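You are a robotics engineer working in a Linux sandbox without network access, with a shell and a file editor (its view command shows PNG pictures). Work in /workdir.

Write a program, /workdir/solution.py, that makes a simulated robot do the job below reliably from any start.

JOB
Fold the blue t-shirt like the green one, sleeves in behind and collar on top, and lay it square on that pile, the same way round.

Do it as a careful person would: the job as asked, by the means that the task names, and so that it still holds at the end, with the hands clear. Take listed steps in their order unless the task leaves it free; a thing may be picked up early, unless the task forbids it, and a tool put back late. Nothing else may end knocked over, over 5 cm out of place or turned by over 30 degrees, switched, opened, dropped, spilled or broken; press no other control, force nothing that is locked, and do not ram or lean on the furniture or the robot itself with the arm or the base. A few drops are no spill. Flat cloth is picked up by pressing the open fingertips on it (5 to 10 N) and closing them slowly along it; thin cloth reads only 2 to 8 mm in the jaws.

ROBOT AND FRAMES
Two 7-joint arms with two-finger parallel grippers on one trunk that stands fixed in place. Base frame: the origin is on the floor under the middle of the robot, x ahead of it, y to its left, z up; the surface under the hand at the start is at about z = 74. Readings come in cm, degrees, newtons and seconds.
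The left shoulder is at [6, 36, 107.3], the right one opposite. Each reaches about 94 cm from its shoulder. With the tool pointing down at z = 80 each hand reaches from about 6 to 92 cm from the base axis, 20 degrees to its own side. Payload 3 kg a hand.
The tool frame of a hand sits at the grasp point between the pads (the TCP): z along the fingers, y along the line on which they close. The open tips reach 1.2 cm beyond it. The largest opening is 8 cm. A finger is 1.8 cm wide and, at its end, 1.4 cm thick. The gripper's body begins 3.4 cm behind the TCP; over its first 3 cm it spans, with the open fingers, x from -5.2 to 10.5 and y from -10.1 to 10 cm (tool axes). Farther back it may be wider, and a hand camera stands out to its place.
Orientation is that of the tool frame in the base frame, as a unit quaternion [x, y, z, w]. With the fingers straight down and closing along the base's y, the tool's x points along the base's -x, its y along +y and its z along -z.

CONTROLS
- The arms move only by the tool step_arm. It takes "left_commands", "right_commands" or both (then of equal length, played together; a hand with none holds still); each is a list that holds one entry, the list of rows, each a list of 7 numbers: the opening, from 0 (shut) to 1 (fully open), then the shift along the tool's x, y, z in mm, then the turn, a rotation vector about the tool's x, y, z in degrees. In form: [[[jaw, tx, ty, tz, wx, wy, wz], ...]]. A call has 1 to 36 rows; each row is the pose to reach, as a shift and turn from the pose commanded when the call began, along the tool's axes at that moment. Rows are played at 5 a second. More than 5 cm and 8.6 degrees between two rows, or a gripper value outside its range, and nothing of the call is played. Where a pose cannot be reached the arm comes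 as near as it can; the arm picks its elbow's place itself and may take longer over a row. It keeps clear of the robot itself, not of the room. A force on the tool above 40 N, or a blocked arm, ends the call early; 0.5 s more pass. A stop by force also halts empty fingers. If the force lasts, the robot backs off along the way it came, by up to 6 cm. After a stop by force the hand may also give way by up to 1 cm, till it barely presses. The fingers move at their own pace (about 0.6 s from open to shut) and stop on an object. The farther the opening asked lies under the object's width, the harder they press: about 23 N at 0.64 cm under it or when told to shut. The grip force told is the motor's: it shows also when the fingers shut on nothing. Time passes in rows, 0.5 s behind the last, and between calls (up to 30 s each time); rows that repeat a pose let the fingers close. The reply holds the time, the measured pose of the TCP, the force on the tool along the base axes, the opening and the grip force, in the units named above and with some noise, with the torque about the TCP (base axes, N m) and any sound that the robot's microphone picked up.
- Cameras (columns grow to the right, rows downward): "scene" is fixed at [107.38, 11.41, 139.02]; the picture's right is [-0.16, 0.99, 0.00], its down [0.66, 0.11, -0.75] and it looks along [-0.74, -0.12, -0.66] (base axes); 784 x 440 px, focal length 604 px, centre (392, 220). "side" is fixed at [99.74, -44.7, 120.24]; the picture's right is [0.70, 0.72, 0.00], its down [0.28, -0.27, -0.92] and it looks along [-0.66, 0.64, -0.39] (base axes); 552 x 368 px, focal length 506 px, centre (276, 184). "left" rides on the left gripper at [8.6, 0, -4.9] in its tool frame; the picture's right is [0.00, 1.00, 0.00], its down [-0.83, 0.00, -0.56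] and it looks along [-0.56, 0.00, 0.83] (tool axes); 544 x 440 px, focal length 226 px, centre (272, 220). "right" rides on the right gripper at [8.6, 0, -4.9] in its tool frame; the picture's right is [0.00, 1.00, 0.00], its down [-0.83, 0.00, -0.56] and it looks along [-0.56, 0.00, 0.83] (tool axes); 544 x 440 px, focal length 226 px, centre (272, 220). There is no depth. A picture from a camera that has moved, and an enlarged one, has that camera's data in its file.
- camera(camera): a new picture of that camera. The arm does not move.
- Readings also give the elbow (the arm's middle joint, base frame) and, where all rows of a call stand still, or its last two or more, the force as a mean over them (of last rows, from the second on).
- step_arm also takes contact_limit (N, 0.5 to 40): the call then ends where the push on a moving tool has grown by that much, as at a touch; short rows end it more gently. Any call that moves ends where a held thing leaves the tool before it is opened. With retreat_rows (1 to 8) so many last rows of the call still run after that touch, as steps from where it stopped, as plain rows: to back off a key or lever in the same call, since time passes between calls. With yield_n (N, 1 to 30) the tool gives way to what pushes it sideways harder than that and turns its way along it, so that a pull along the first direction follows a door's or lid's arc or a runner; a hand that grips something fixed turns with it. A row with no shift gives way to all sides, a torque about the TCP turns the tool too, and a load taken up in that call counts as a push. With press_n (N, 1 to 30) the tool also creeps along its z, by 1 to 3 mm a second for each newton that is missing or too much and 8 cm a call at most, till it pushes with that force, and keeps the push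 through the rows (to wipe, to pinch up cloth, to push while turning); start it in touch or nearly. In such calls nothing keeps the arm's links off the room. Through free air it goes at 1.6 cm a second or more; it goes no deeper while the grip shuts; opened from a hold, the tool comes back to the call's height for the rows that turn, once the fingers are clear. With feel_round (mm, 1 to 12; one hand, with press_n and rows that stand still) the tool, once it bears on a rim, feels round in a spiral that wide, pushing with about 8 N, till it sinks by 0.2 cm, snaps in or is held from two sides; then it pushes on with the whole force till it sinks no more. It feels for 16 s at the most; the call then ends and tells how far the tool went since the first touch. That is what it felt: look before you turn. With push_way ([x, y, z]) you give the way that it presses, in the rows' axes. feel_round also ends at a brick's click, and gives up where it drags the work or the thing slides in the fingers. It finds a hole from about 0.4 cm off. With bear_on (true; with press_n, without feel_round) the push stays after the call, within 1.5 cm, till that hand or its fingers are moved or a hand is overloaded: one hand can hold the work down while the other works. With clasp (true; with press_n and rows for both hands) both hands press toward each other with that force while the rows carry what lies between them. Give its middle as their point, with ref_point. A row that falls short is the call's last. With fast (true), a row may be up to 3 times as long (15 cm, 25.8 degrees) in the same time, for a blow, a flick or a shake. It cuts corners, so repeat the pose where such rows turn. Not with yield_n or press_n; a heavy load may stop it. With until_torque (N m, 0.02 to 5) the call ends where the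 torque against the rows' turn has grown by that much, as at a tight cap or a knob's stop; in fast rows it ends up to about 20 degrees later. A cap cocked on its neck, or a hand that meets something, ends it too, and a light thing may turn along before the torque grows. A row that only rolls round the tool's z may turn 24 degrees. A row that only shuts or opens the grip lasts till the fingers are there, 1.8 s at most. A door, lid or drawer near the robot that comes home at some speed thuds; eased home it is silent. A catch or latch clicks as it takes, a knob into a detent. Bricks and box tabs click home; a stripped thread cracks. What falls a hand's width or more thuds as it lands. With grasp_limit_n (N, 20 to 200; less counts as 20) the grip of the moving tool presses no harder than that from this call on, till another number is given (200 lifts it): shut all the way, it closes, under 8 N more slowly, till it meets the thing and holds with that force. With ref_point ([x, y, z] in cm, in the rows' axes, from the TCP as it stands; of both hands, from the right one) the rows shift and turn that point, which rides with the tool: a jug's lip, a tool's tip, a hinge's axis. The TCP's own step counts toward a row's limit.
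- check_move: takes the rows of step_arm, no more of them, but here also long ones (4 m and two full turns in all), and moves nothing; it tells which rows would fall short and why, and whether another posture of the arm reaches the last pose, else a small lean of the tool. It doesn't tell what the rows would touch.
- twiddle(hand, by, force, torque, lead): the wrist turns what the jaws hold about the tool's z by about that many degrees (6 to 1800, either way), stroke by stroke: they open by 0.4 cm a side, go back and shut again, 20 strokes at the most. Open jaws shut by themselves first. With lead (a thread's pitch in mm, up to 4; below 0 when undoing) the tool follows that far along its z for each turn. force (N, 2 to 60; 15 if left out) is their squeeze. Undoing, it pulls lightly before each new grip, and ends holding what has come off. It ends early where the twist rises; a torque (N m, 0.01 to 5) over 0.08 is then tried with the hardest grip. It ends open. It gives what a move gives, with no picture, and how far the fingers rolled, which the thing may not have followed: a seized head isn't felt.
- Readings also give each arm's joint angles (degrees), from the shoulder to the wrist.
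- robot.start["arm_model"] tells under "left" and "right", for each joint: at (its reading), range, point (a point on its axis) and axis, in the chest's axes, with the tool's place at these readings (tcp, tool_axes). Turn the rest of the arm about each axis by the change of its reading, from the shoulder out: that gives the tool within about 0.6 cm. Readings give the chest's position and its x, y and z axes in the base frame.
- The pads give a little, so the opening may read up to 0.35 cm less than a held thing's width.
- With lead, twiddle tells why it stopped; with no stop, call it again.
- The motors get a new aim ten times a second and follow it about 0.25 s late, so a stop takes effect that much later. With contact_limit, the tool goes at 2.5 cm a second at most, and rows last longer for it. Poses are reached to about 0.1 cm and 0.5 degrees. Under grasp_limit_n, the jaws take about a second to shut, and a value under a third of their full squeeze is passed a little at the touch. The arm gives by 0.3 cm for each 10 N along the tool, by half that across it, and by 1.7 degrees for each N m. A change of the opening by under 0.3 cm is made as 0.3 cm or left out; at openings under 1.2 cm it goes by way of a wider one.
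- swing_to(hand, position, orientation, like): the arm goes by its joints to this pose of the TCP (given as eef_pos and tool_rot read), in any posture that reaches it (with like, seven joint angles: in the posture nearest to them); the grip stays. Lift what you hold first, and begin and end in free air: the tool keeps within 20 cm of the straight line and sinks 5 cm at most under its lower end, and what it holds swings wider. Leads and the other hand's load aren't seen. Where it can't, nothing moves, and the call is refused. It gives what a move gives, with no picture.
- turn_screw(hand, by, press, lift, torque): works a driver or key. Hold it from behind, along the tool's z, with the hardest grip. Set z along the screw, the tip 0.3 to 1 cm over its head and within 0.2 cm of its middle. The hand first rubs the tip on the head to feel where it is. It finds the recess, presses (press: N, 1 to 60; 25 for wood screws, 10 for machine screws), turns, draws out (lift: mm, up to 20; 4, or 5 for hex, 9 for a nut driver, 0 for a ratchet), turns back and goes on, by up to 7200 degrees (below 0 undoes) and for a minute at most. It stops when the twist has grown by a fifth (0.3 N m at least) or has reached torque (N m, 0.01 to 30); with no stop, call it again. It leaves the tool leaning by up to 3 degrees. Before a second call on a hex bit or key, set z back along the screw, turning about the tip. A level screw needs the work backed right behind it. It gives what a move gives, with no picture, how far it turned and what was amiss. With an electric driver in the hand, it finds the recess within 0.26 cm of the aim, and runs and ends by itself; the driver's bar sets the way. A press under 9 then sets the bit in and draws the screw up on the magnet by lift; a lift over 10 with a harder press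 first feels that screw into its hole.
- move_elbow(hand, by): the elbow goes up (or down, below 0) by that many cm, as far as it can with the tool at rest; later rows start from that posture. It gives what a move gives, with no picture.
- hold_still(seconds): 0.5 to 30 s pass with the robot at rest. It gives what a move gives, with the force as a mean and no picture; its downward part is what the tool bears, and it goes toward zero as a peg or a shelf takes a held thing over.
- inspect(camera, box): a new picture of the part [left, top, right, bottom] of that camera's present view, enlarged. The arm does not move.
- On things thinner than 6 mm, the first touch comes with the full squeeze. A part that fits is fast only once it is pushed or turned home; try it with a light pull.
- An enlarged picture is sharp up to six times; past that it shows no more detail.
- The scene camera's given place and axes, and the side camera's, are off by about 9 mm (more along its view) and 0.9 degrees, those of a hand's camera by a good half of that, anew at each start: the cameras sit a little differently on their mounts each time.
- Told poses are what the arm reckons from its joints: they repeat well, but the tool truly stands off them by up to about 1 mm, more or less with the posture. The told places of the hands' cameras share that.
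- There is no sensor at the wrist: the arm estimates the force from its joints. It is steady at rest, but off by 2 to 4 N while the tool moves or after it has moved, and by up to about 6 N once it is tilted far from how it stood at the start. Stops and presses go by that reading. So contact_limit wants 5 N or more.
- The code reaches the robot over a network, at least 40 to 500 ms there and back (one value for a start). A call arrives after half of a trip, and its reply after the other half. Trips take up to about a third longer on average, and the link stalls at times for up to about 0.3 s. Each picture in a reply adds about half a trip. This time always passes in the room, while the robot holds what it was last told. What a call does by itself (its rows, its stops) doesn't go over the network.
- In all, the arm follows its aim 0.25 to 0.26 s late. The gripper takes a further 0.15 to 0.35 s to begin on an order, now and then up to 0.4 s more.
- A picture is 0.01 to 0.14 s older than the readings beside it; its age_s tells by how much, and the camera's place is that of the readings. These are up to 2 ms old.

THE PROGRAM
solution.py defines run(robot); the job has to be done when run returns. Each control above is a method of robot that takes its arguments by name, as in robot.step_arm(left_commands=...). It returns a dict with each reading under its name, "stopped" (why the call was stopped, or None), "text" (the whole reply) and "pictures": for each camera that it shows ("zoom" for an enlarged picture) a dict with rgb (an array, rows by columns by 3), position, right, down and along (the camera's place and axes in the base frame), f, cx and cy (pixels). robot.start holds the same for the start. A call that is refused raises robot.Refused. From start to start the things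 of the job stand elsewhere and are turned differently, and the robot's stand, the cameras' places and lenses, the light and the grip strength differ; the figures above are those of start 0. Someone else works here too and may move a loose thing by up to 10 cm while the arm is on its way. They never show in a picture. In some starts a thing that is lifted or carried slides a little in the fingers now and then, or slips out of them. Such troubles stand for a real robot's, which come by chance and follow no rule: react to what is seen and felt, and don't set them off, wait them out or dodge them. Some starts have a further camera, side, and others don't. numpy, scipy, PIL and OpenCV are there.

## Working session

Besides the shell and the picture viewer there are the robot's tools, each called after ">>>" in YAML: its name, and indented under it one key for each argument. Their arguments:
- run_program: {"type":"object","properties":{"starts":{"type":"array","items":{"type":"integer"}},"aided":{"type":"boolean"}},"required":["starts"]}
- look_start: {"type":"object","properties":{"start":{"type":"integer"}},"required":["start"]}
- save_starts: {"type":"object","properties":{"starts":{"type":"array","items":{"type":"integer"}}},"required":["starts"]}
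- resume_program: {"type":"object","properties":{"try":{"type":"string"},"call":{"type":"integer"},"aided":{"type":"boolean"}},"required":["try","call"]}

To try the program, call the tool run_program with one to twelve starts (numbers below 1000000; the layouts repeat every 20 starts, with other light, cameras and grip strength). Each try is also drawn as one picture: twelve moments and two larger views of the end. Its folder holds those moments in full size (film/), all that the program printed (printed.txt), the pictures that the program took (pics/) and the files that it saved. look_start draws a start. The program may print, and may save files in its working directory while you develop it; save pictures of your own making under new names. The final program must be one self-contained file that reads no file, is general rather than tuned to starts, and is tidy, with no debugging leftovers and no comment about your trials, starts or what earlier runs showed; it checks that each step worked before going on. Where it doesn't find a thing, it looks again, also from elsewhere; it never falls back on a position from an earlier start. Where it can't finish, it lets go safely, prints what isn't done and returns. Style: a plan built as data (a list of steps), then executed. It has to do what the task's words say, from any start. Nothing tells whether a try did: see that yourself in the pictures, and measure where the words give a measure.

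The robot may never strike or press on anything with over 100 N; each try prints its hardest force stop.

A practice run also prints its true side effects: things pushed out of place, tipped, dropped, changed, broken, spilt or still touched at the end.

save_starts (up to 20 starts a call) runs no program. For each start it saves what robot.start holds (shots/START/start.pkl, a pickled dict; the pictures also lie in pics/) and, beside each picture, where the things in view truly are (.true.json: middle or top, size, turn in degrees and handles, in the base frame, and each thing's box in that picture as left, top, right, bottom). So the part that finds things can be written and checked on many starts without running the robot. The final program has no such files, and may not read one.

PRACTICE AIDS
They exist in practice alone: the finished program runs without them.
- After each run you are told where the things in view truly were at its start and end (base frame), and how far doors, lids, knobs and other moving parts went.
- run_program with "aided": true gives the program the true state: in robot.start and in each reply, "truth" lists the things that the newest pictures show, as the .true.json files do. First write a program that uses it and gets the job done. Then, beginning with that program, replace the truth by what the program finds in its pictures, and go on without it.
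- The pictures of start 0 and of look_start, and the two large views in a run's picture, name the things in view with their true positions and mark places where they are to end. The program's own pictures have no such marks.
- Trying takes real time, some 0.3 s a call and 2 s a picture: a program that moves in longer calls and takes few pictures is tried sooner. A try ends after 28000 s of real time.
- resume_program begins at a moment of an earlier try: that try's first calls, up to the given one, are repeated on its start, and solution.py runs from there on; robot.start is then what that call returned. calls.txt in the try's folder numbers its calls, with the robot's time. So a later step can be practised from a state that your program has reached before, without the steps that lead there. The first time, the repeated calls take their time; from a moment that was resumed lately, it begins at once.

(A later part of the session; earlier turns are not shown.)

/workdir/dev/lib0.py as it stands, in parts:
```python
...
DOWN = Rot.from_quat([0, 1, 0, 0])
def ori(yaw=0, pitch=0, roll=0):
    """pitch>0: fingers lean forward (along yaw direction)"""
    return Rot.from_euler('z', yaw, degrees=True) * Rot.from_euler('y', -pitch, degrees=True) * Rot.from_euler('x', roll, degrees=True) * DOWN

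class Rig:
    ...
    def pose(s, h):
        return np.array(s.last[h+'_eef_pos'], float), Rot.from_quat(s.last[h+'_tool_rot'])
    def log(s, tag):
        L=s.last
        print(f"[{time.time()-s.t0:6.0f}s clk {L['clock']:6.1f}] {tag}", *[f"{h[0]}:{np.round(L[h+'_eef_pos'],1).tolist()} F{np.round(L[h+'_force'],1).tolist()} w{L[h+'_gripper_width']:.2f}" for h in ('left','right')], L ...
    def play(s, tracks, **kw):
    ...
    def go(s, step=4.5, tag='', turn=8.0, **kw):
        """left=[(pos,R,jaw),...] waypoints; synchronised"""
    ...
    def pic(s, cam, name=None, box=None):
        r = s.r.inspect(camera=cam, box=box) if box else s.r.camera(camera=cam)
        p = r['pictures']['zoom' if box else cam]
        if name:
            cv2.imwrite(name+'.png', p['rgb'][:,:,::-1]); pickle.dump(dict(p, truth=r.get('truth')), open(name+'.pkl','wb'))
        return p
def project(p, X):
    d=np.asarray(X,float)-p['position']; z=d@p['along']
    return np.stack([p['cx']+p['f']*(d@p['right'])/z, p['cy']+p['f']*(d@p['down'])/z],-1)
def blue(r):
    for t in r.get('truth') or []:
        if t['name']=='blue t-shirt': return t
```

View /workdir/runs/002_start0/film.png

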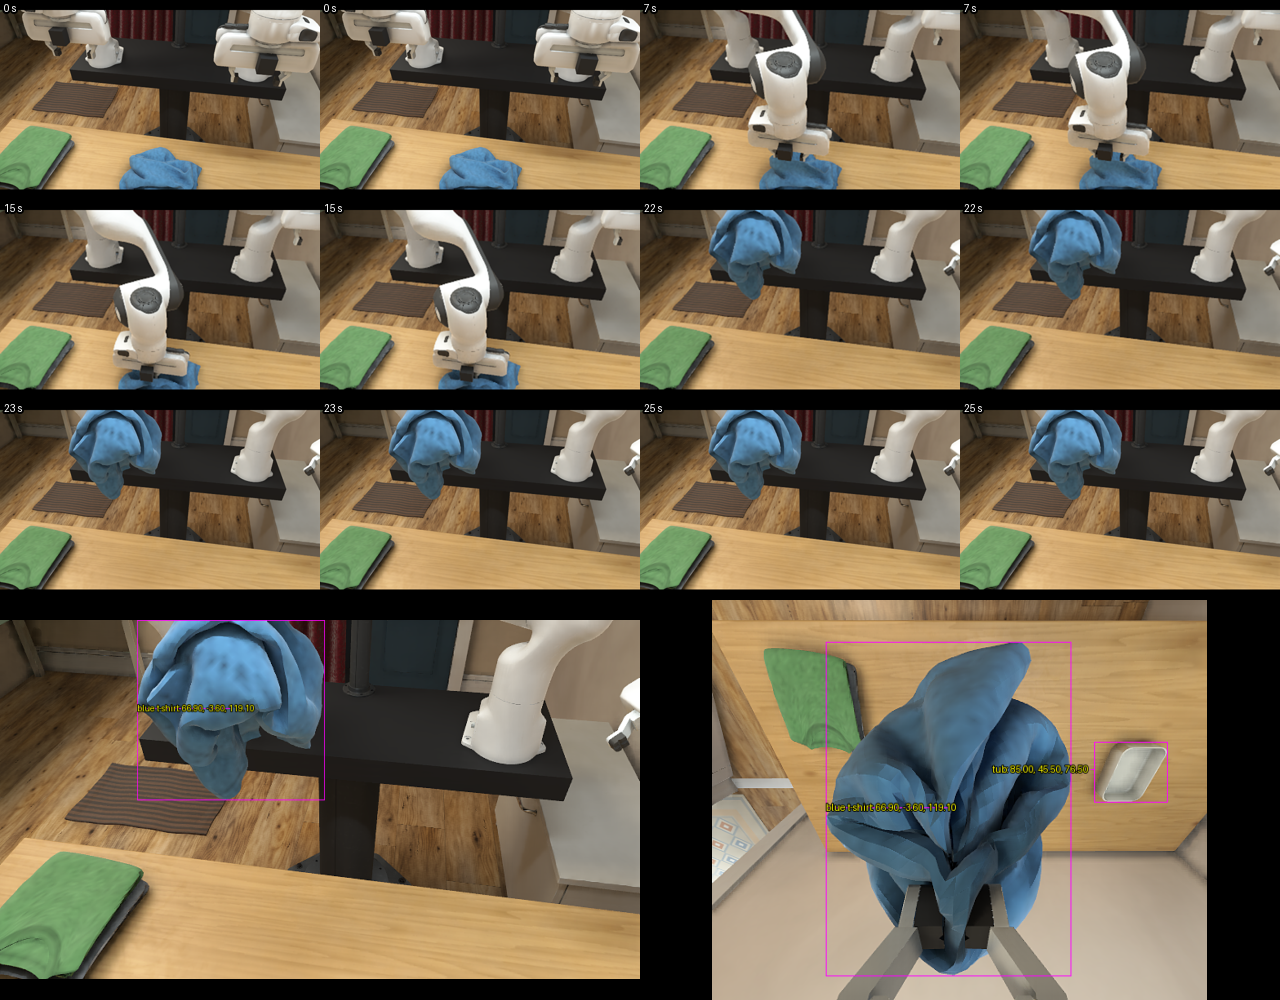

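```bash
cd /workdir/runs/002_start0; python3 -c "
import cv2,numpy as np
a=[cv2.imread(n+'.png') for n in ('a','pile','heap','hang')]
cv2.imwrite('/workdir/tmp/v.png',cv2.resize(np.vstack([np.hstack(a[:2]),np.hstack(a[2:])]),None,fx=1.4,fy=1.4,interpolation=cv2.INTER_CUBIC))"
```

```text
(no output)
```

View /workdir/tmp/v.png

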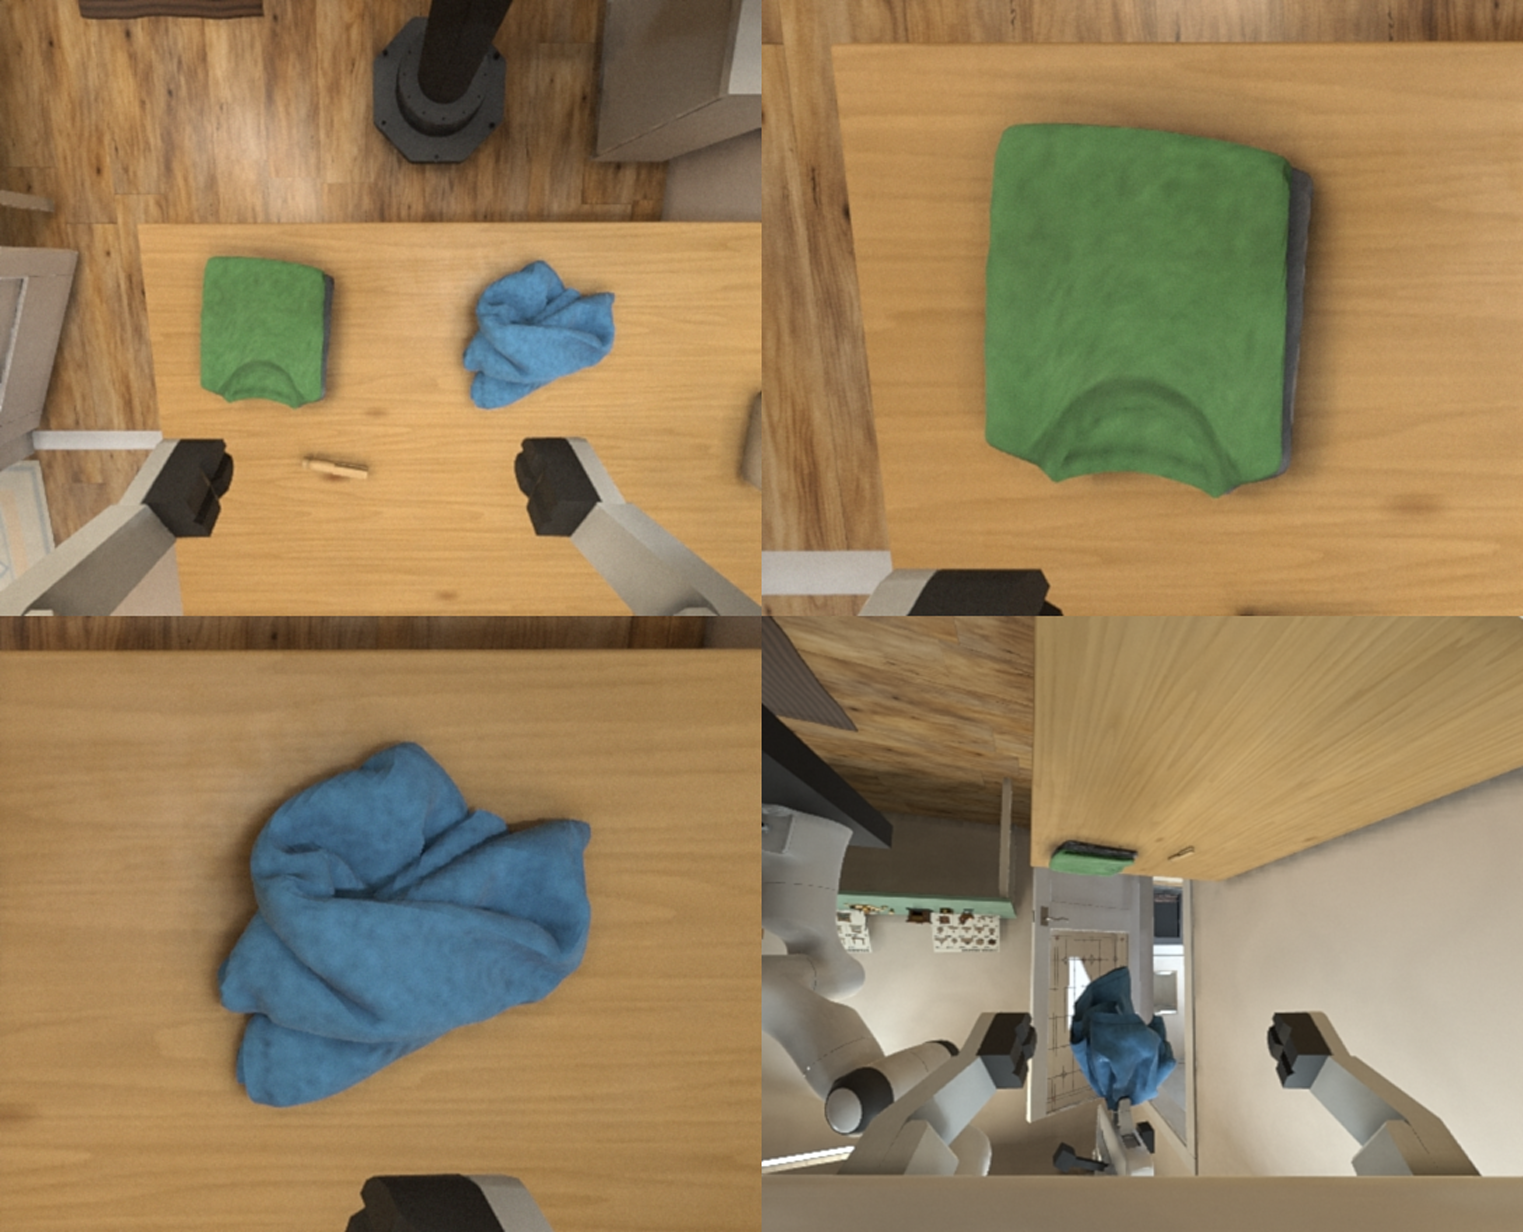

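```bash
cd /workdir; cat > dev/e2.py <<'E'
def tr(g):
    t=blue(g.last); print('   truth', t and (t['own_corners'], t['neck'], t['lies_open'])); return t
def run(robot):
    g=Rig(robot)
    t=tr(g)
    oc=np.array(t['own_corners']); k=int(np.argmin(oc[:,2])); c=oc[k]+[0,0,2.0]
    R=ori(-45,90); a=R.apply([0,0,1])
    g.go(left=[(c-a*15,R,1.0)],tag='pre')
    g.pic('left','pre')
    g.go(left=[(c+a*0.8,R,1.0),(None,None,0),(None,None,0),(None,None,0)],tag='grasp')
    tr(g)
    g.go(right=[(None,None,1.0),(None,None,1.0),(None,None,1.0),([55,-25,128],None)],tag='release')
    tr(g)
    g.go(left=[([64,8,140],ori(-30,75))],right=[([50,-35,110],ori(50,50))],tag='lift')
    tr(g)
    g.pic('right','hang'); g.pic('scene','hang_scene')
    tr(g)
    g.log('end')
E
cat dev/lib0.py dev/e2.py > solution.py
```

```text
(no output)
```

>>> resume_program:
  try: "002_start0"
  call: 14
  aided: true

```text
start 0: the program ran to its end; ended at 41 s after 7 calls; force stops 0; side effects: wh tee is still touched; picture: runs/003_start0/film.png
truly, at the start (base frame, cm): blue t-shirt middle [68.2, 2.8, 76.6], its own corners (two of the hem, then the upper outer ends) [[70.1, 2.5, 74.1], [65.6, 7.4, 74.1], [62.8, 10.6, 74.5], [76.1, -3.2, 74.1]], the middle of its top edge [66.0, 14.0, 74.1], 24% lying open; folded green t-shirt middle [67.4, -37.0, 77.1], turned -96.0 degrees; folded grey t-shirt middle [68.4, -37.3, 75.0], turned -99.0 degrees
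truly, at the end (base frame, cm): blue t-shirt middle [62.7, 5.7, 119.0], its own corners (two of the hem, then the upper outer ends) [[63.1, 8.3, 137.6], [62.2, 11.9, 123.0], [55.0, 1.5, 98.2], [60.0, 6.3, 111.8]], the middle of its top edge [72.1, 8.0, 102.9], 12% lying open; folded green t-shirt middle [67.4, -37.0, 77.1], turned -96.0 degrees; folded grey t-shirt middle [68.4, -37.3, 75.0], turned -99.0 degrees
   truth ([[68.0, -7.5, 104.2], [64.6, -3.6, 111.0], [61.9, -2.2, 114.7], [72.7, -4.4, 114.3]], [65.2, 2.4, 111.2], 0.15)
[    15s clk   27.6] pre l:[57.2, 3.1, 106.3] F[1.9, -0.3, -0.5] w8.01 r:[66.4, -3.5, 126.5] F[-2.5, 0.4, -0.2] w0.78 
[    48s clk   32.1] grasp l:[68.3, -8.1, 106.3] F[1.6, 0.6, -1.9] w0.31 r:[66.5, -3.5, 126.5] F[-1.3, 3.2, -0.3] w0.78 
   truth ([[68.1, -8.2, 103.7], [65.3, -5.1, 111.2], [61.9, -2.6, 114.7], [72.8, -4.4, 114.3]], [65.6, 2.4, 111.0], 0.14)
[    83s clk   36.1] release l:[68.4, -8.1, 106.2] F[2.5, -0.3, -0.8] w0.31 r:[55.0, -25.0, 128.0] F[-3.2, 0.6, -0.5] w8.01 
   truth ([[68.2, -8.1, 103.7], [62.2, -4.9, 88.3], [83.6, -16.0, 74.1], [65.8, -11.0, 78.6]], [77.0, -5.6, 74.2], 0.19)
[   104s clk   39.4] lift l:[63.9, 8.0, 140.1] F[0.1, -0.5, -2.9] w0.31 r:[50.0, -35.1, 110.0] F[1.3, 2.4, 1.9] w8.01 
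   truth ([[63.1, 8.2, 137.6], [62.8, 12.0, 123.2], [55.8, 2.4, 98.0], [60.8, 6.8, 111.7]], [72.9, 7.8, 103.1], 0.12)
   truth ([[63.1, 8.2, 137.6], [62.8, 12.0, 123.2], [55.8, 2.4, 98.0], [60.8, 6.8, 111.7]], [72.9, 7.8, 103.1], 0.12)
[   112s clk   39.4] end l:[63.9, 8.0, 140.1] F[0.1, -0.5, -2.9] w0.31 r:[50.0, -35.1, 110.0] F[1.3, 2.4, 1.9] w8.01
```

```bash
cd /workdir; cat > tmp/v.py <<'E'
import sys,cv2,numpy as np
# v.py ncol scale files...
n=int(sys.argv[1]); sc=float(sys.argv[2]); ims=[]
for f in sys.argv[3:]:
    a=cv2.imread(f)
    if a is None: print('missing',f); continue
    a=cv2.resize(a,None,fx=sc,fy=sc,interpolation=cv2.INTER_CUBIC if sc>1 else cv2.INTER_AREA)
    cv2.putText(a,'/'.join(f.split('/')[-2:]),(3,14),0,0.45,(0,255,255),1); ims.append(a)
H=max(a.shape[0] for a in ims); W=max(a.shape[1] for a in ims)
m=np.zeros((H*((len(ims)+n-1)//n),W*n,3),np.uint8)
for i,a in enumerate(ims): m[i//n*H:i//n*H+a.shape[0],i%n*W:i%n*W+a.shape[1]]=a
cv2.imwrite('/workdir/tmp/v.jpg',m,[1,88]); print(m.shape)
E
cd runs/003_start0; python3 /workdir/tmp/v.py 3 1 pre.png hang.png hang_scene.png
```

```text
(440, 2352, 3)
```

View /workdir/tmp/v.jpg

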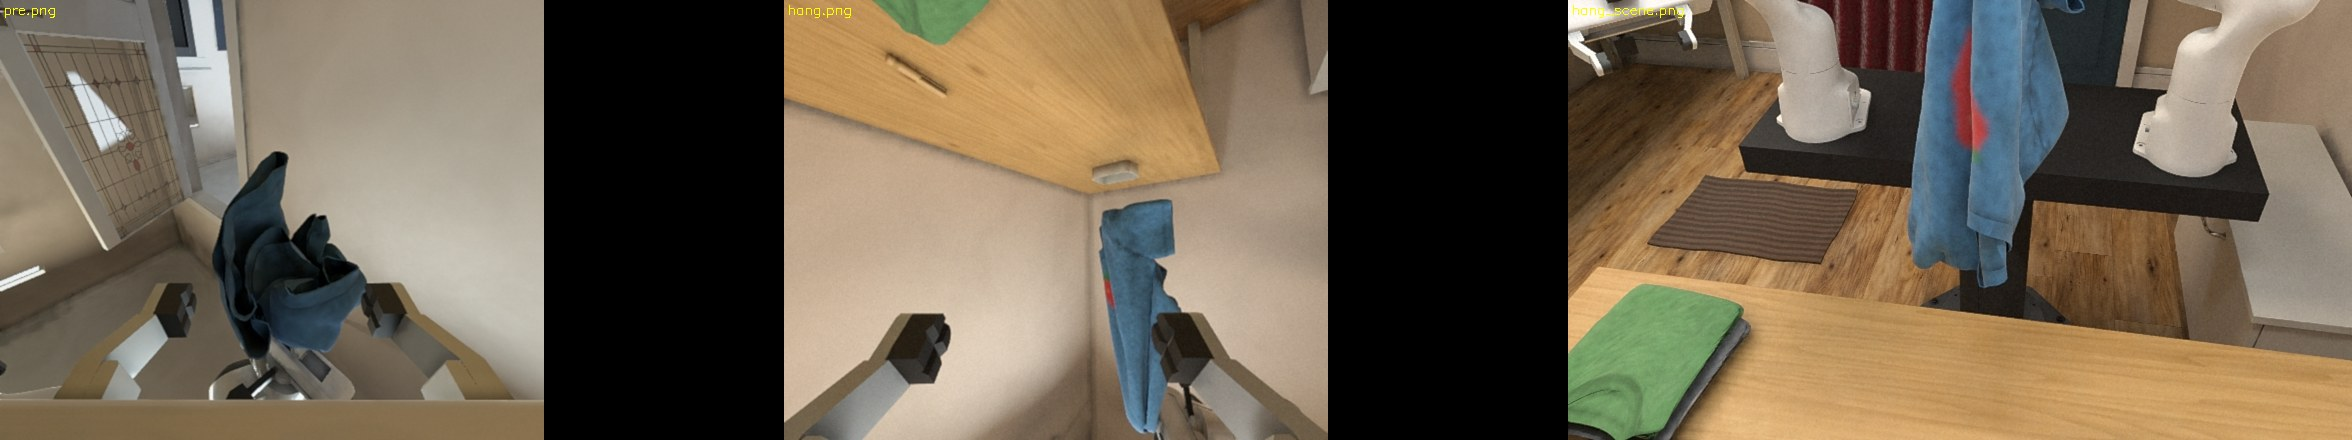

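```bash
cd /workdir; cat >> dev/lib0.py <<'E'
def tr(g):
    t=blue(g.last); print('   truth', t and (t['own_corners'], t['neck'], t['lies_open'])); return t
def topview(p, z=74.3, x0=40, x1=110, y0=-60, y1=60, res=0.125):
    xs=np.arange(x1,x0,-res); ys=np.arange(y1,y0,-res)
    X,Y=np.meshgrid(xs,ys,indexing='ij')
    uv=project(p,np.stack([X,Y,np.full_like(X,z)],-1)).astype(np.float32)
    return cv2.remap(p['rgb'],uv[...,0]-0.5,uv[...,1]-0.5,cv2.INTER_CUBIC)
def pinch(g, opening=0.5, force=7, **spots):
    """spots: hand=(xy, R)"""
    g.go(**{h:[([*xy,83],R,opening),([*xy,75.9],R,opening)] for h,(xy,R) in spots.items()},tag='hover')
    js=[opening]*3+list(np.linspace(opening,0,5)[1:])+[0]
    g.play({h:[(*g.cmd[h],j) for j in js] for h in spots},press_n=force); g.log('pinch')
E
cat > dev/e3.py <<'E'
def run(robot):
    g=Rig(robot)
    g.go(left=[([66,-5,118],ori(-30,50)),([66,10,95],ori(-15,25)),([66,28,79],ori(0,10)),(None,None,1),([55,35,110],ori(0))],right=[([50,-35,110],ori(0,0)),([52,-30,115],),([52,-30,115],),([52,-30,115],),([58,0,118],ori(0,-20))],tag='lay')
    p=g.pic('right','laid'); t=tr(g)
    oc=np.array(t['own_corners'])[:,:2]; c=np.array(t['centre'])[:2]
    a,b=oc[0],oc[1]
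    a=a+2*(c-a)/np.linalg.norm(c-a); b=b+2*(c-b)/np.linalg.norm(c-b)
    pinch(g,left=(a,ori(60,0,0)),right=(b,ori(60,0)) ) if 0 else pinch(g,left=(a,ori(-60,15)),right=(b,ori(60,15)))
    tr(g)
    g.go(left=[([*a,90],),([66,12,125],ori(-60,30))],right=[([*b,90],),([66,-12,125],ori(60,30))],tag='lift')
    g.pic('scene','h1'); tr(g)
    g.log('end')
E
cat dev/lib0.py dev/e3.py > solution.py; cat runs/003_start0/calls.txt
```

```text
1 1.7 s step_arm
2 2.1 s camera
3 2.7 s inspect
4 3.3 s inspect
5 4.0 s inspect
6 6.9 s step_arm
7 11.8 s step_arm
8 15.4 s step_arm
9 19.3 s step_arm
10 22.4 s step_arm
11 22.8 s camera
12 23.4 s camera
13 24.0 s camera
14 24.7 s camera
15 27.6 s step_arm
16 27.9 s camera
17 32.1 s step_arm
18 36.1 s step_arm
19 39.4 s step_arm
20 39.8 s camera
21 40.3 s camera
```

```bash
cd /workdir; sed -i 's/    a,b=oc\[0\],oc\[1\]/    a,b=(oc[0],oc[1]) if oc[0][1]>oc[1][1] else (oc[1],oc[0])/' dev/e3.py; cat dev/lib0.py dev/e3.py > solution.py
```

```text
(no output)
```

>>> resume_program:
  try: "003_start0"
  call: 21
  aided: true

```text
start 0: the program ran to its end; ended at 60 s after 6 calls; force stops 0; side effects: wh tee is still touched; picture: runs/004_start0/film.png
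truly, at the start (base frame, cm): blue t-shirt middle [68.2, 2.8, 76.6], its own corners (two of the hem, then the upper outer ends) [[70.1, 2.5, 74.1], [65.6, 7.4, 74.1], [62.8, 10.6, 74.5], [76.1, -3.2, 74.1]], the middle of its top edge [66.0, 14.0, 74.1], 24% lying open; folded green t-shirt middle [67.4, -37.0, 77.1], turned -96.0 degrees; folded grey t-shirt middle [68.4, -37.3, 75.0], turned -99.0 degrees
truly, at the end (base frame, cm): blue t-shirt middle [65.4, -10.9, 113.7], its own corners (two of the hem, then the upper outer ends) [[61.2, 8.9, 120.1], [64.4, -10.1, 116.6], [60.4, -20.2, 96.7], [60.9, -13.7, 110.3]], the middle of its top edge [64.5, -11.2, 99.3], 19% lying open
[    26s clk   48.3] lay l:[55.1, 34.9, 110.0] F[1.3, -1.3, 1.2] w8.01 r:[58.0, -0.0, 118.0] F[-1.4, 0.7, -0.7] w8.01 
   truth ([[65.8, 30.2, 74.2], [63.9, 16.3, 74.2], [58.2, -12.6, 74.1], [61.3, 3.5, 74.1]], [74.7, -6.7, 74.4], 0.42)
[    31s clk   52.0] hover l:[66.2, 28.2, 75.9] F[-0.4, -1.0, -0.2] w4.01 r:[64.5, 14.4, 76.0] F[-1.1, 0.6, 3.8] w4.01 
[    49s clk   55.8] pinch l:[66.4, 28.2, 75.7] F[1.5, -0.6, 7.5] w0.37 r:[64.7, 14.4, 76.0] F[-0.3, 1.5, 6.5] w0.66 
   truth ([[64.2, 28.6, 74.1], [63.9, 16.4, 74.1], [58.2, -12.6, 74.2], [61.1, 3.7, 74.1]], [74.6, -6.2, 74.4], 0.4)
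[    71s clk   59.4] lift l:[65.6, 11.1, 124.6] F[0.6, -17.8, -2.8] w0.27 r:[66.0, -11.0, 124.6] F[-0.4, 19.9, 1.9] w0.65 
   truth ([[61.3, 8.9, 119.8], [64.5, -10.3, 116.6], [60.9, -21.6, 97.0], [61.2, -14.1, 110.2]], [64.7, -12.4, 99.3], 0.2)
[    74s clk   59.4] end l:[65.6, 11.1, 124.6] F[0.6, -17.8, -2.8] w0.27 r:[66.0, -11.0, 124.6] F[-0.4, 19.9, 1.9] w0.65
```

```bash
cd /workdir; cd runs/004_start0; python3 /workdir/tmp/v.py 2 1 laid.png h1.png
```

```text
(440, 1568, 3)
```

View /workdir/tmp/v.jpg

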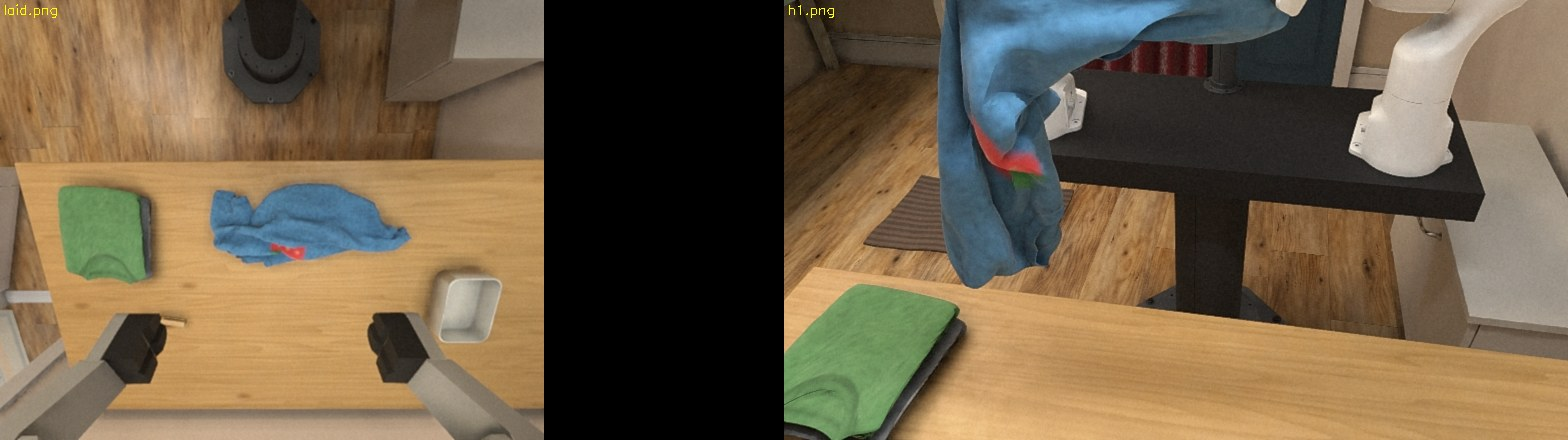

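```bash
cd /workdir; cat > dev/e4.py <<'E'
def run(robot):
    g=Rig(robot)
    t=tr(g)
    oc=np.array(t['own_corners']); k=int(np.argmin(oc[:,2])); c=oc[k]+[0,0,1.5]
    R=ori(50,90); a=R.apply([0,0,1])
    g.go(right=[(c-a*15,R,1.0)],tag='pre')
    g.pic('right','pre')
    c=np.array(tr(g)['own_corners'][k])+[0,0,1.5]
    g.go(right=[(c+a*0.8,R,1.0),(None,None,0)],tag='grasp')
    tr(g)
    L=np.linalg.norm(g.pose('left')[0]-g.pose('right')[0]); print('L',L)
    h=L/2
    g.go(left=[([58,8+h*0.7,115+h*0.7],ori(-60,60)),([46,5+h,110],ori(-80,45))],right=[([58,2-h*0.7,115-h*0.7],ori(60,70)),([46,5-h,110],ori(80,45))],tag='stretch')
    g.pic('scene','h1'); tr(g)
    g.go(left=[([44,5+h,82],),([80,5+h,79],ori(-50,35)),([80,5+h,77],),(None,None,1),([60,35,110],ori(0))],right=[([44,5-h,82],),([80,5-h,79],ori(50,35)),([80,5-h,77],),(None,None,1),([60,-10,118],ori(0,-20))],tag='lay')
    p=g.pic('right','laid'); t=tr(g)
    cv2.imwrite('top.png',topview(p)[:,:,::-1])
    g.log('end')
E
cat dev/lib0.py dev/e4.py > solution.py
```

```text
(no output)
```

>>> resume_program:
  try: "003_start0"
  call: 21
  aided: true

```text
start 0: the program ran to its end; ended at 61 s after 7 calls; force stops 0; side effects: none; picture: runs/005_start0/film.png
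truly, at the start (base frame, cm): blue t-shirt middle [68.2, 2.8, 76.6], its own corners (two of the hem, then the upper outer ends) [[70.1, 2.5, 74.1], [65.6, 7.4, 74.1], [62.8, 10.6, 74.5], [76.1, -3.2, 74.1]], the middle of its top edge [66.0, 14.0, 74.1], 24% lying open; folded green t-shirt middle [67.4, -37.0, 77.1], turned -96.0 degrees; folded grey t-shirt middle [68.4, -37.3, 75.0], turned -99.0 degrees
truly, at the end (base frame, cm): blue t-shirt middle [70.9, 7.0, 74.8], its own corners (two of the hem, then the upper outer ends) [[77.7, 28.6, 74.2], [63.4, 12.5, 75.1], [80.5, -17.5, 75.4], [52.8, 19.9, 75.2]], the middle of its top edge [59.9, -5.3, 74.2], 60% lying open; tub middle [85.0, 45.5, 76.5], turned -90.0 degrees
   truth ([[63.1, 8.3, 137.6], [62.3, 11.7, 122.9], [57.2, 0.2, 98.0], [61.1, 5.8, 111.7]], [73.0, 7.9, 103.2], 0.12)
[    17s clk   43.6] pre l:[63.9, 8.1, 140.1] F[1.0, 0.3, -1.2] w0.31 r:[47.6, -11.3, 99.4] F[-1.2, 3.2, -0.3] w8.01 
   truth ([[63.2, 8.4, 137.6], [62.4, 11.8, 122.9], [56.3, 1.0, 98.0], [60.7, 5.9, 111.7]], [72.7, 7.7, 103.0], 0.12)
[    47s clk   48.3] grasp l:[63.8, 8.0, 140.1] F[0.1, -0.3, -2.8] w0.31 r:[56.9, 1.6, 99.4] F[-3.0, 3.5, -2.4] w0.26 
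   truth ([[63.1, 8.3, 137.6], [62.4, 11.9, 123.0], [57.6, 2.2, 97.6], [60.7, 6.2, 111.7]], [72.7, 8.0, 103.1], 0.11)
L 41.746857366752764
[    82s clk   51.5] stretch l:[46.1, 25.8, 109.8] F[1.1, 0.2, -0.9] w0.31 r:[46.1, -15.9, 110.0] F[0.5, 0.8, 0.3] w0.26 
   truth ([[45.9, 27.8, 108.1], [41.6, 13.7, 91.6], [46.3, -16.5, 108.0], [44.9, 19.7, 80.5]], [47.5, -5.1, 86.8], 0.21)
[   145s clk   60.0] lay l:[60.1, 35.0, 110.0] F[-0.5, -1.2, 0.0] w8.01 r:[60.0, -9.9, 118.0] F[-0.9, 1.8, 1.1] w7.96 
   truth ([[77.7, 28.6, 74.2], [63.4, 12.5, 75.1], [80.5, -17.5, 75.4], [52.8, 19.9, 75.2]], [59.9, -5.3, 74.2], 0.6)
[   147s clk   60.0] end l:[60.1, 35.0, 110.0] F[-0.5, -1.2, 0.0] w8.01 r:[60.0, -9.9, 118.0] F[-0.9, 1.8, 1.1] w7.96
```

```bash
cd /workdir; cd runs/005_start0; python3 /workdir/tmp/v.py 2 0.9 pre.png h1.png laid.png top.png
```

```text
(1008, 1728, 3)
```

View /workdir/tmp/v.jpg

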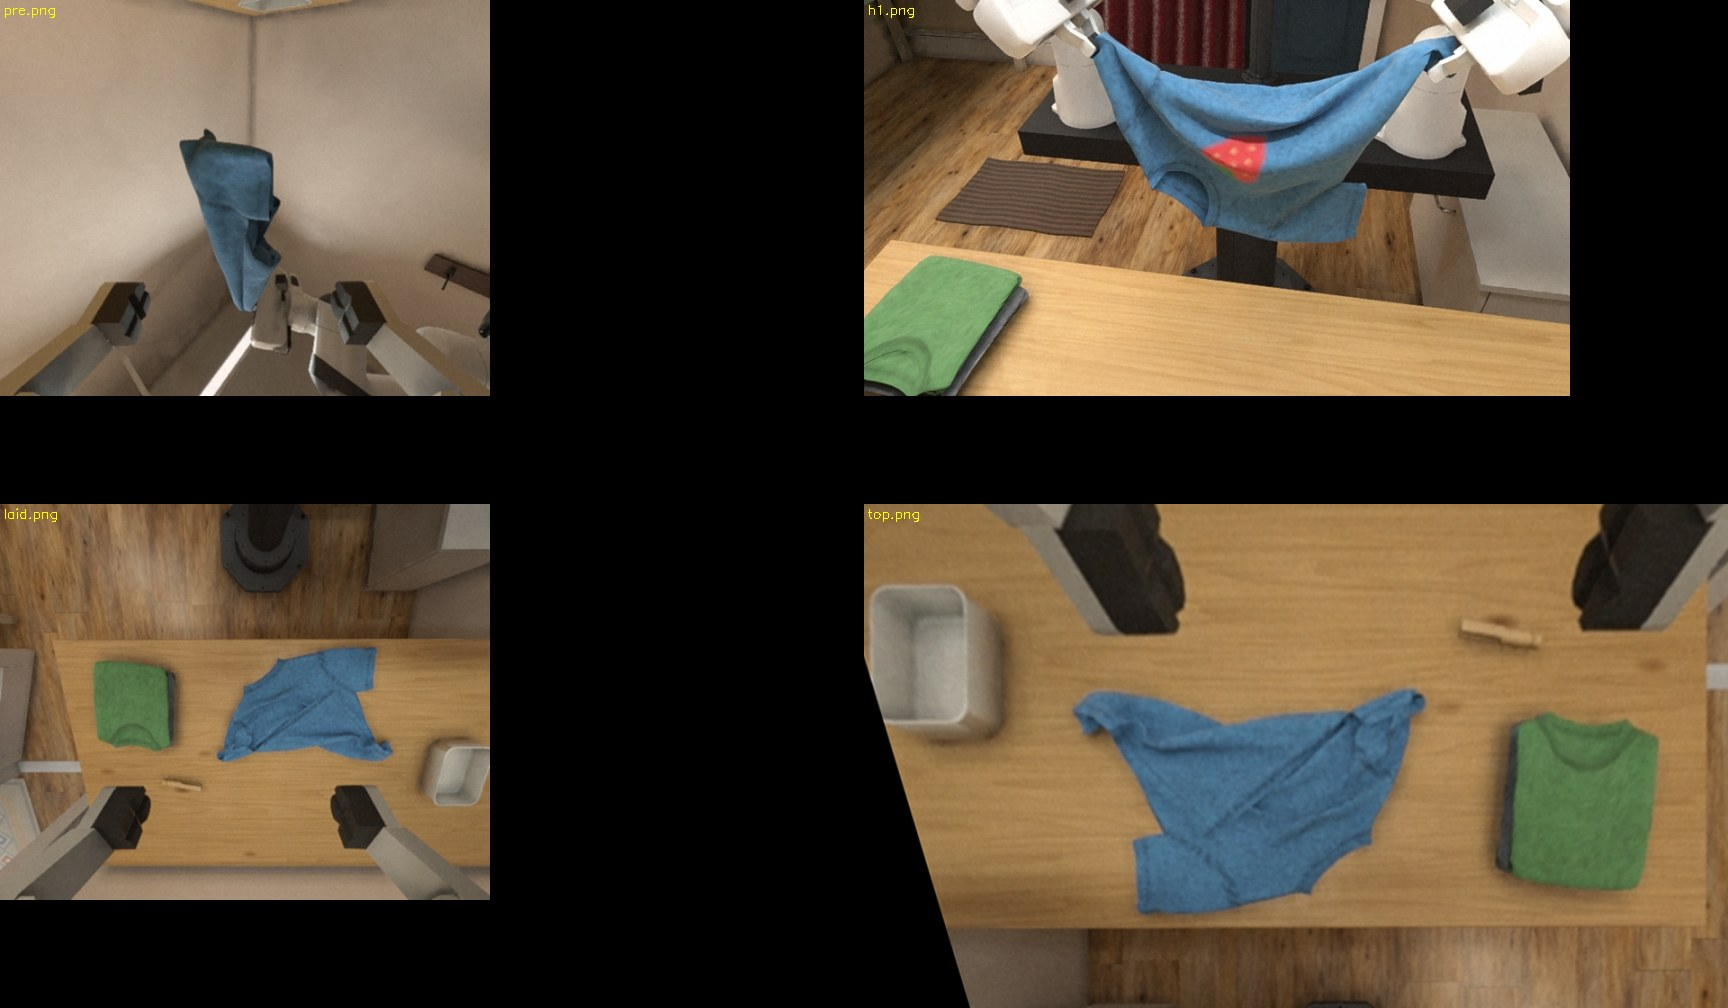

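```bash
cd /workdir; cat > dev/e5.py <<'E'
def run(robot):
    g=Rig(robot)
    pinch(g,left=((54.8,18.0),ori(-80,15)),right=((79,-16),ori(30,20)))
    tr(g)
    h=22
    g.go(left=[([54.8,18,88],),([56,5+h,118],ori(-75,40)),([46,5+h,115],ori(-80,45))],right=[([79,-16,88],),([62,5-h,118],ori(70,40)),([46,5-h,115],ori(80,45))],tag='stretch')
    g.pic('scene','h1'); tr(g)
    g.go(left=[([44,5+h,82],),([82,5+h,79],ori(-50,35)),([82,5+h,77],),(None,None,1),([60,35,110],ori(0))],right=[([44,5-h,82],),([82,5-h,79],ori(50,35)),([82,5-h,77],),(None,None,1),([60,-5,118],ori(0,-20))],tag='lay')
    p=g.pic('right','laid'); t=tr(g)
    u,v=project(p,[68,5,74]); p=g.pic('right','zoom',[int(u-150),int(v-120),int(u+150),int(v+120)])
    cv2.imwrite('top.png',topview(p)[:,:,::-1])
    g.log('end')
E
cat dev/lib0.py dev/e5.py > solution.py; tail -1 runs/005_start0/calls.txt
```

```text
28 60.4 s camera
```

>>> resume_program:
  try: "005_start0"
  call: 28
  aided: true

```text
start 0: the program ran to its end; ended at 86 s after 7 calls; force stops 0; side effects: none; picture: runs/006_start0/film.png
truly, at the start (base frame, cm): blue t-shirt middle [68.2, 2.8, 76.6], its own corners (two of the hem, then the upper outer ends) [[70.1, 2.5, 74.1], [65.6, 7.4, 74.1], [62.8, 10.6, 74.5], [76.1, -3.2, 74.1]], the middle of its top edge [66.0, 14.0, 74.1], 24% lying open; folded green t-shirt middle [67.4, -37.0, 77.1], turned -96.0 degrees; folded grey t-shirt middle [68.4, -37.3, 75.0], turned -99.0 degrees
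truly, at the end (base frame, cm): blue t-shirt middle [73.0, 5.4, 74.6], its own corners (two of the hem, then the upper outer ends) [[51.4, 21.4, 74.2], [52.7, -9.8, 75.4], [85.1, -16.0, 75.2], [81.5, 28.7, 75.3]], the middle of its top edge [77.4, 4.9, 74.6], 78% lying open; tub middle [85.0, 45.5, 76.5], turned -90.0 degrees
[     6s clk   64.2] hover l:[54.8, 18.0, 75.9] F[1.2, 0.0, 0.2] w3.96 r:[78.9, -15.9, 75.8] F[-2.0, 1.0, 1.5] w3.94 
[    59s clk   72.4] pinch l:[54.9, 17.8, 75.6] F[0.6, 0.4, 6.7] w0.42 r:[79.1, -15.8, 75.7] F[-3.5, 1.6, 5.7] w0.32 
   truth ([[77.6, 29.4, 74.2], [62.7, 11.7, 74.9], [80.4, -16.2, 74.1], [53.5, 19.0, 74.9]], [61.0, -5.4, 74.4], 0.58)
[    84s clk   76.3] stretch l:[46.1, 26.9, 114.6] F[1.6, -0.2, -1.1] w0.41 r:[46.1, -16.9, 114.6] F[0.8, 0.8, -1.6] w0.31 
   truth ([[42.9, 21.4, 81.3], [42.2, -8.9, 82.1], [47.2, -15.8, 113.5], [44.9, 27.8, 113.3]], [42.3, 4.3, 108.3], 0.18)
[   139s clk   84.9] lay l:[60.0, 34.9, 109.7] F[-0.5, -0.8, 0.5] w8.01 r:[60.6, -5.3, 117.1] F[-3.1, 1.0, 1.2] w8.01 
   truth ([[51.4, 21.4, 74.2], [52.7, -9.8, 75.4], [85.1, -16.0, 75.2], [81.5, 28.7, 75.3]], [77.4, 4.9, 74.6], 0.78)
[   142s clk   84.9] end l:[60.0, 34.9, 109.7] F[-0.5, -0.8, 0.5] w8.01 r:[60.6, -5.3, 117.1] F[-3.1, 1.0, 1.2] w8.01
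```

```bash
cd /workdir; cd runs/006_start0; python3 /workdir/tmp/v.py 2 0.9  h1.png top.png
```

```text
(504, 1728, 3)
```

View /workdir/tmp/v.jpg

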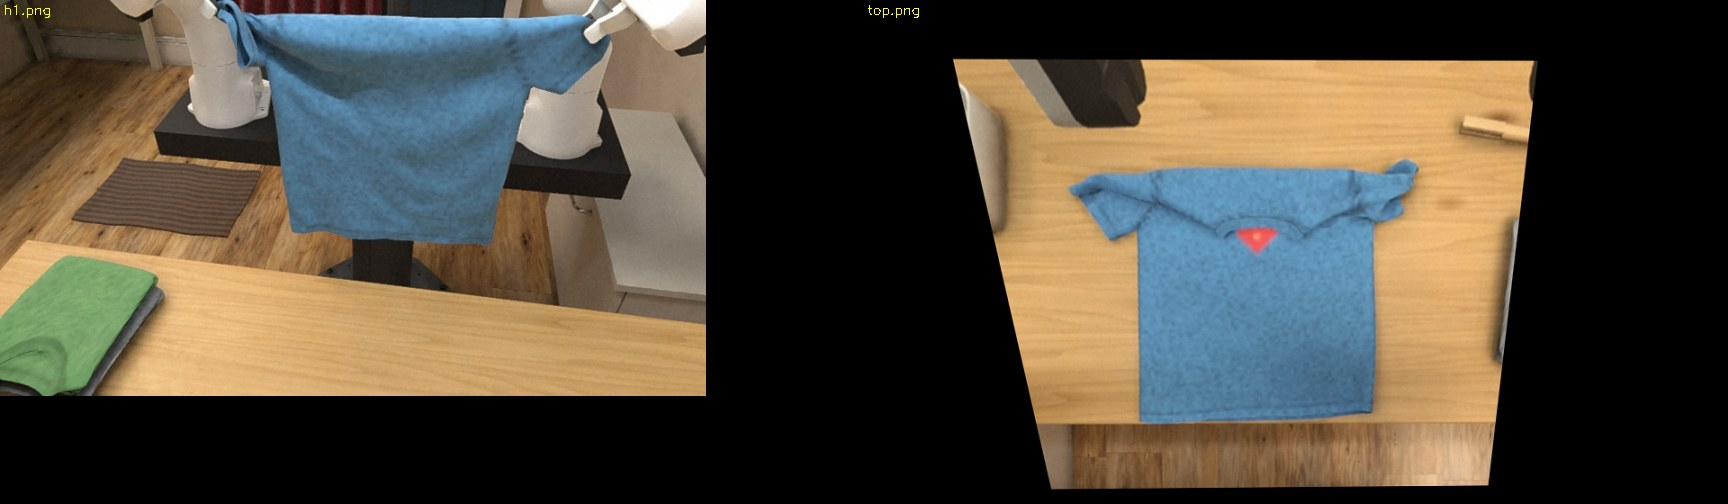

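```bash
cd /workdir; python3 - <<'E'
s=open('dev/lib0.py').read()
s=s.replace("L['stopped'] or '', flush=True)","L['stopped'] or '', *[l[:200] for l in L['text'].split('\\n') if ':' not in l[:45] and 'joints allow' not in l], flush=True)")
s+='''
def ori2(spin, lean=0, toward=0):
    """jaws' yaw spin; fingers leaning by lean toward the azimuth toward"""
    a=np.radians(toward)
    return Rot.from_rotvec(np.radians(lean)*np.array([np.sin(a),-np.cos(a),0]))*Rot.from_euler('z',spin,degrees=True)*DOWN
def survey(g,name,c=(68,5),hand='right'):
    p=g.pic(hand,name+'_w'); tr(g)
    u,v=project(p,[*c,74]); p=g.pic(hand,name+'_z',[int(u-160),int(v-130),int(u+160),int(v+130)])
    cv2.imwrite(name+'.png',topview(p,x0=42,x1=102,y0=c[1]-40,y1=c[1]+40)[:,:,::-1])
'''
open('dev/lib0.py','w').write(s)
E
cat > dev/e6.py <<'E'
def run(robot):
    g=Rig(robot)
    pinch(g,opening=0.4,left=((82.0,26.5),ori(-20,15)),right=((54,19),ori(20,10)))
    tr(g)
    h=15.2; y=5
    g.go(left=[([81.5,26,90],),([72,y+h*0.9,118],ori(-40,30)),([46,y+h,122],ori(-60,35))],right=[([54,19,90],),([58,y-h*0.8,118],ori(45,30)),([46,y-h,122],ori(60,35))],tag='stretch')
    g.pic('scene','h1'); tr(g)
    g.go(left=[([44,y+h,84],),([86,y+h,80],ori(-25,25)),([86,y+h,77],ori(-25,22)),(None,None,0.5),([60,35,110],ori(0))],right=[([44,y-h,84],),([86,y-h,80],ori(25,25)),([86,y-h,77],ori(25,22)),(None,None,0.5),([60,-5,116],ori(0,-20),1)],tag='lay')
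    survey(g,'top')
    g.log('end')
E
cat dev/lib0.py dev/e6.py > solution.py; tail -1 runs/006_start0/calls.txt; (for i in $(seq 1 30); do uptime; sleep 10; done > tmp/load.txt 2>&1 &) 
```

```text
35 85.9 s inspect
```

>>> resume_program:
  try: "006_start0"
  call: 35
  aided: true

```text
start 0: the program crashed; ended at 100 s after 7 calls; force stops 0; side effects: none; picture: runs/007_start0/film.png
truly, at the start (base frame, cm): blue t-shirt middle [68.2, 2.8, 76.6], its own corners (two of the hem, then the upper outer ends) [[70.1, 2.5, 74.1], [65.6, 7.4, 74.1], [62.8, 10.6, 74.5], [76.1, -3.2, 74.1]], the middle of its top edge [66.0, 14.0, 74.1], 24% lying open; folded green t-shirt middle [67.4, -37.0, 77.1], turned -96.0 degrees; folded grey t-shirt middle [68.4, -37.3, 75.0], turned -99.0 degrees
truly, at the end (base frame, cm): blue t-shirt middle [73.0, 5.4, 74.6], its own corners (two of the hem, then the upper outer ends) [[51.4, 21.4, 74.2], [52.7, -9.8, 75.4], [85.1, -16.0, 75.2], [81.5, 28.7, 75.3]], the middle of its top edge [77.4, 4.9, 74.6], 78% lying open; wooden peg middle [90.0, -27.5, 74.8], turned -10.0 degrees; tub middle [85.0, 45.5, 76.5], turned -90.0 degrees; folded grey t-shirt middle [68.6, -37.4, 75.0], turned -100.0 degrees; folded green t-shirt middle [69.5, -39.8, 77.1], turned -114.0 degrees
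[     1s clk   88.2] hover l:[71.0, 30.7, 96.2] F[-1.2, 0.6, -0.7] w5.59 r:[57.4, 6.1, 100.8] F[-2.8, 2.6, 1.2] w5.59  right hand out of reach, approached as far as the arm can: row 5 (row 5: joint 1 at its end (1 is at the shoulder); short by 1.1 cm and 1.0 degrees)
[     3s clk   91.7] pinch l:[71.2, 30.6, 94.3] F[0.5, -0.4, -0.6] w0.00 r:[57.3, 6.0, 99.9] F[-0.1, 0.3, 0.0] w0.00 
   truth ([[51.4, 21.4, 74.2], [52.7, -9.8, 75.4], [85.1, -16.0, 75.2], [81.5, 28.7, 75.3]], [77.4, 4.9, 74.6], 0.78)
[     5s clk   92.8] stretch l:[73.8, 29.4, 93.2] F[0.0, 1.3, -0.7] w0.00 r:[57.2, 6.3, 99.8] F[-2.3, 1.0, 1.6] w0.00  right hand out of reach, approached as far as the arm can: row 1 (row 1: joint 1 at its end (1 is at the shoulder); short by 3.9 cm and 0.0 degrees)
   truth ([[51.4, 21.4, 74.2], [52.7, -9.8, 75.4], [85.1, -16.0, 75.2], [81.5, 28.7, 75.3]], [77.4, 4.9, 74.6], 0.78)
[    13s clk   99.0] lay l:[86.0, 20.4, 77.0] F[0.3, -0.8, -1.5] w0.00 r:[85.8, -10.4, 78.0] F[-0.9, 0.2, 0.8] w0.00  right hand out of reach, approached as far as the arm can: row 19 (row 19: joint 1, 2 at its end (1 is at the shoulder); short by 1.1 cm and 1.0 degrees)
   truth ([[51.4, 21.4, 74.2], [52.7, -9.8, 75.4], [85.1, -16.0, 75.2], [81.5, 28.7, 75.3]], [77.4, 4.9, 74.6], 0.78)
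Traceback (most recent call last):
  File "solution.py", line 101, in run
    survey(g,'top')
    ~~~~~~^^^^^^^^^
  File "solution.py", line 91, in survey
    u,v=project(p,[*c,74]); p=g.pic(hand,name+'_z',[int(u-160),int(v-130),int(u+160),int(v+130)])
                              ~~~~~^^^^^^^^^^^^^^^^^^^^^^^^^^^^^^^^^^^^^^^^^^^^^^^^^^^^^^^^^^^^^^
  File "solution.py", line 61, in pic
    r = s.r.inspect(camera=cam, box=box) if box else s.r.camera(camera=cam)
        ~~~~~~~~~~~^^^^^^^^^^^^^^^^^^^^^
Refused: 1803 is not a number from 0 to 544
```

```bash
cd /workdir; tail -3 tmp/load.txt; cd runs/007_start0; python3 /workdir/tmp/v.py 2 0.9  h1.png top.png
```

```text
 07:25:42 up 37 min,  0 users,  load average: 0.00, 0.04, 0.00
 07:25:52 up 37 min,  0 users,  load average: 0.00, 0.04, 0.00
 07:26:02 up 37 min,  0 users,  load average: 0.00, 0.04, 0.00
missing top.png
(396, 1412, 3)[ WARN:0@0.028] global loadsave.cpp:275 findDecoder imread_('top.png'): can't open/read file: check file path/integrity
```

View /workdir/tmp/v.jpg

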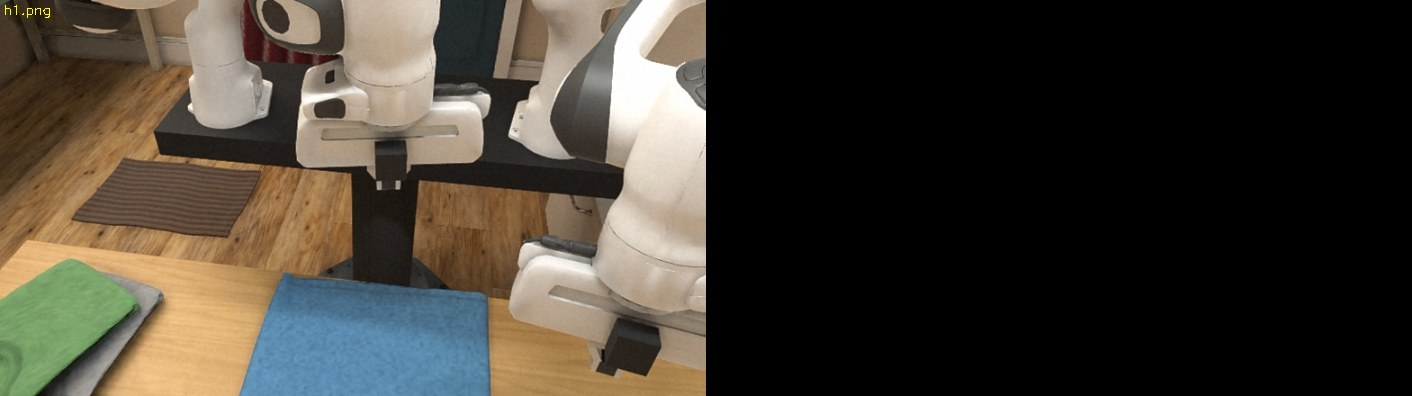

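```bash
cd /workdir; cat runs/007_start0/calls.txt | tail -8; cd runs/007_start0; python3 /workdir/tmp/v.py 3 0.7 film/*.png
```

```text
34 85.3 s camera
35 85.9 s inspect
36 88.2 s step_arm
37 91.7 s step_arm
38 92.8 s step_arm
39 93.2 s camera
40 99.0 s step_arm
41 99.4 s camera
(1120, 1344, 3)
```

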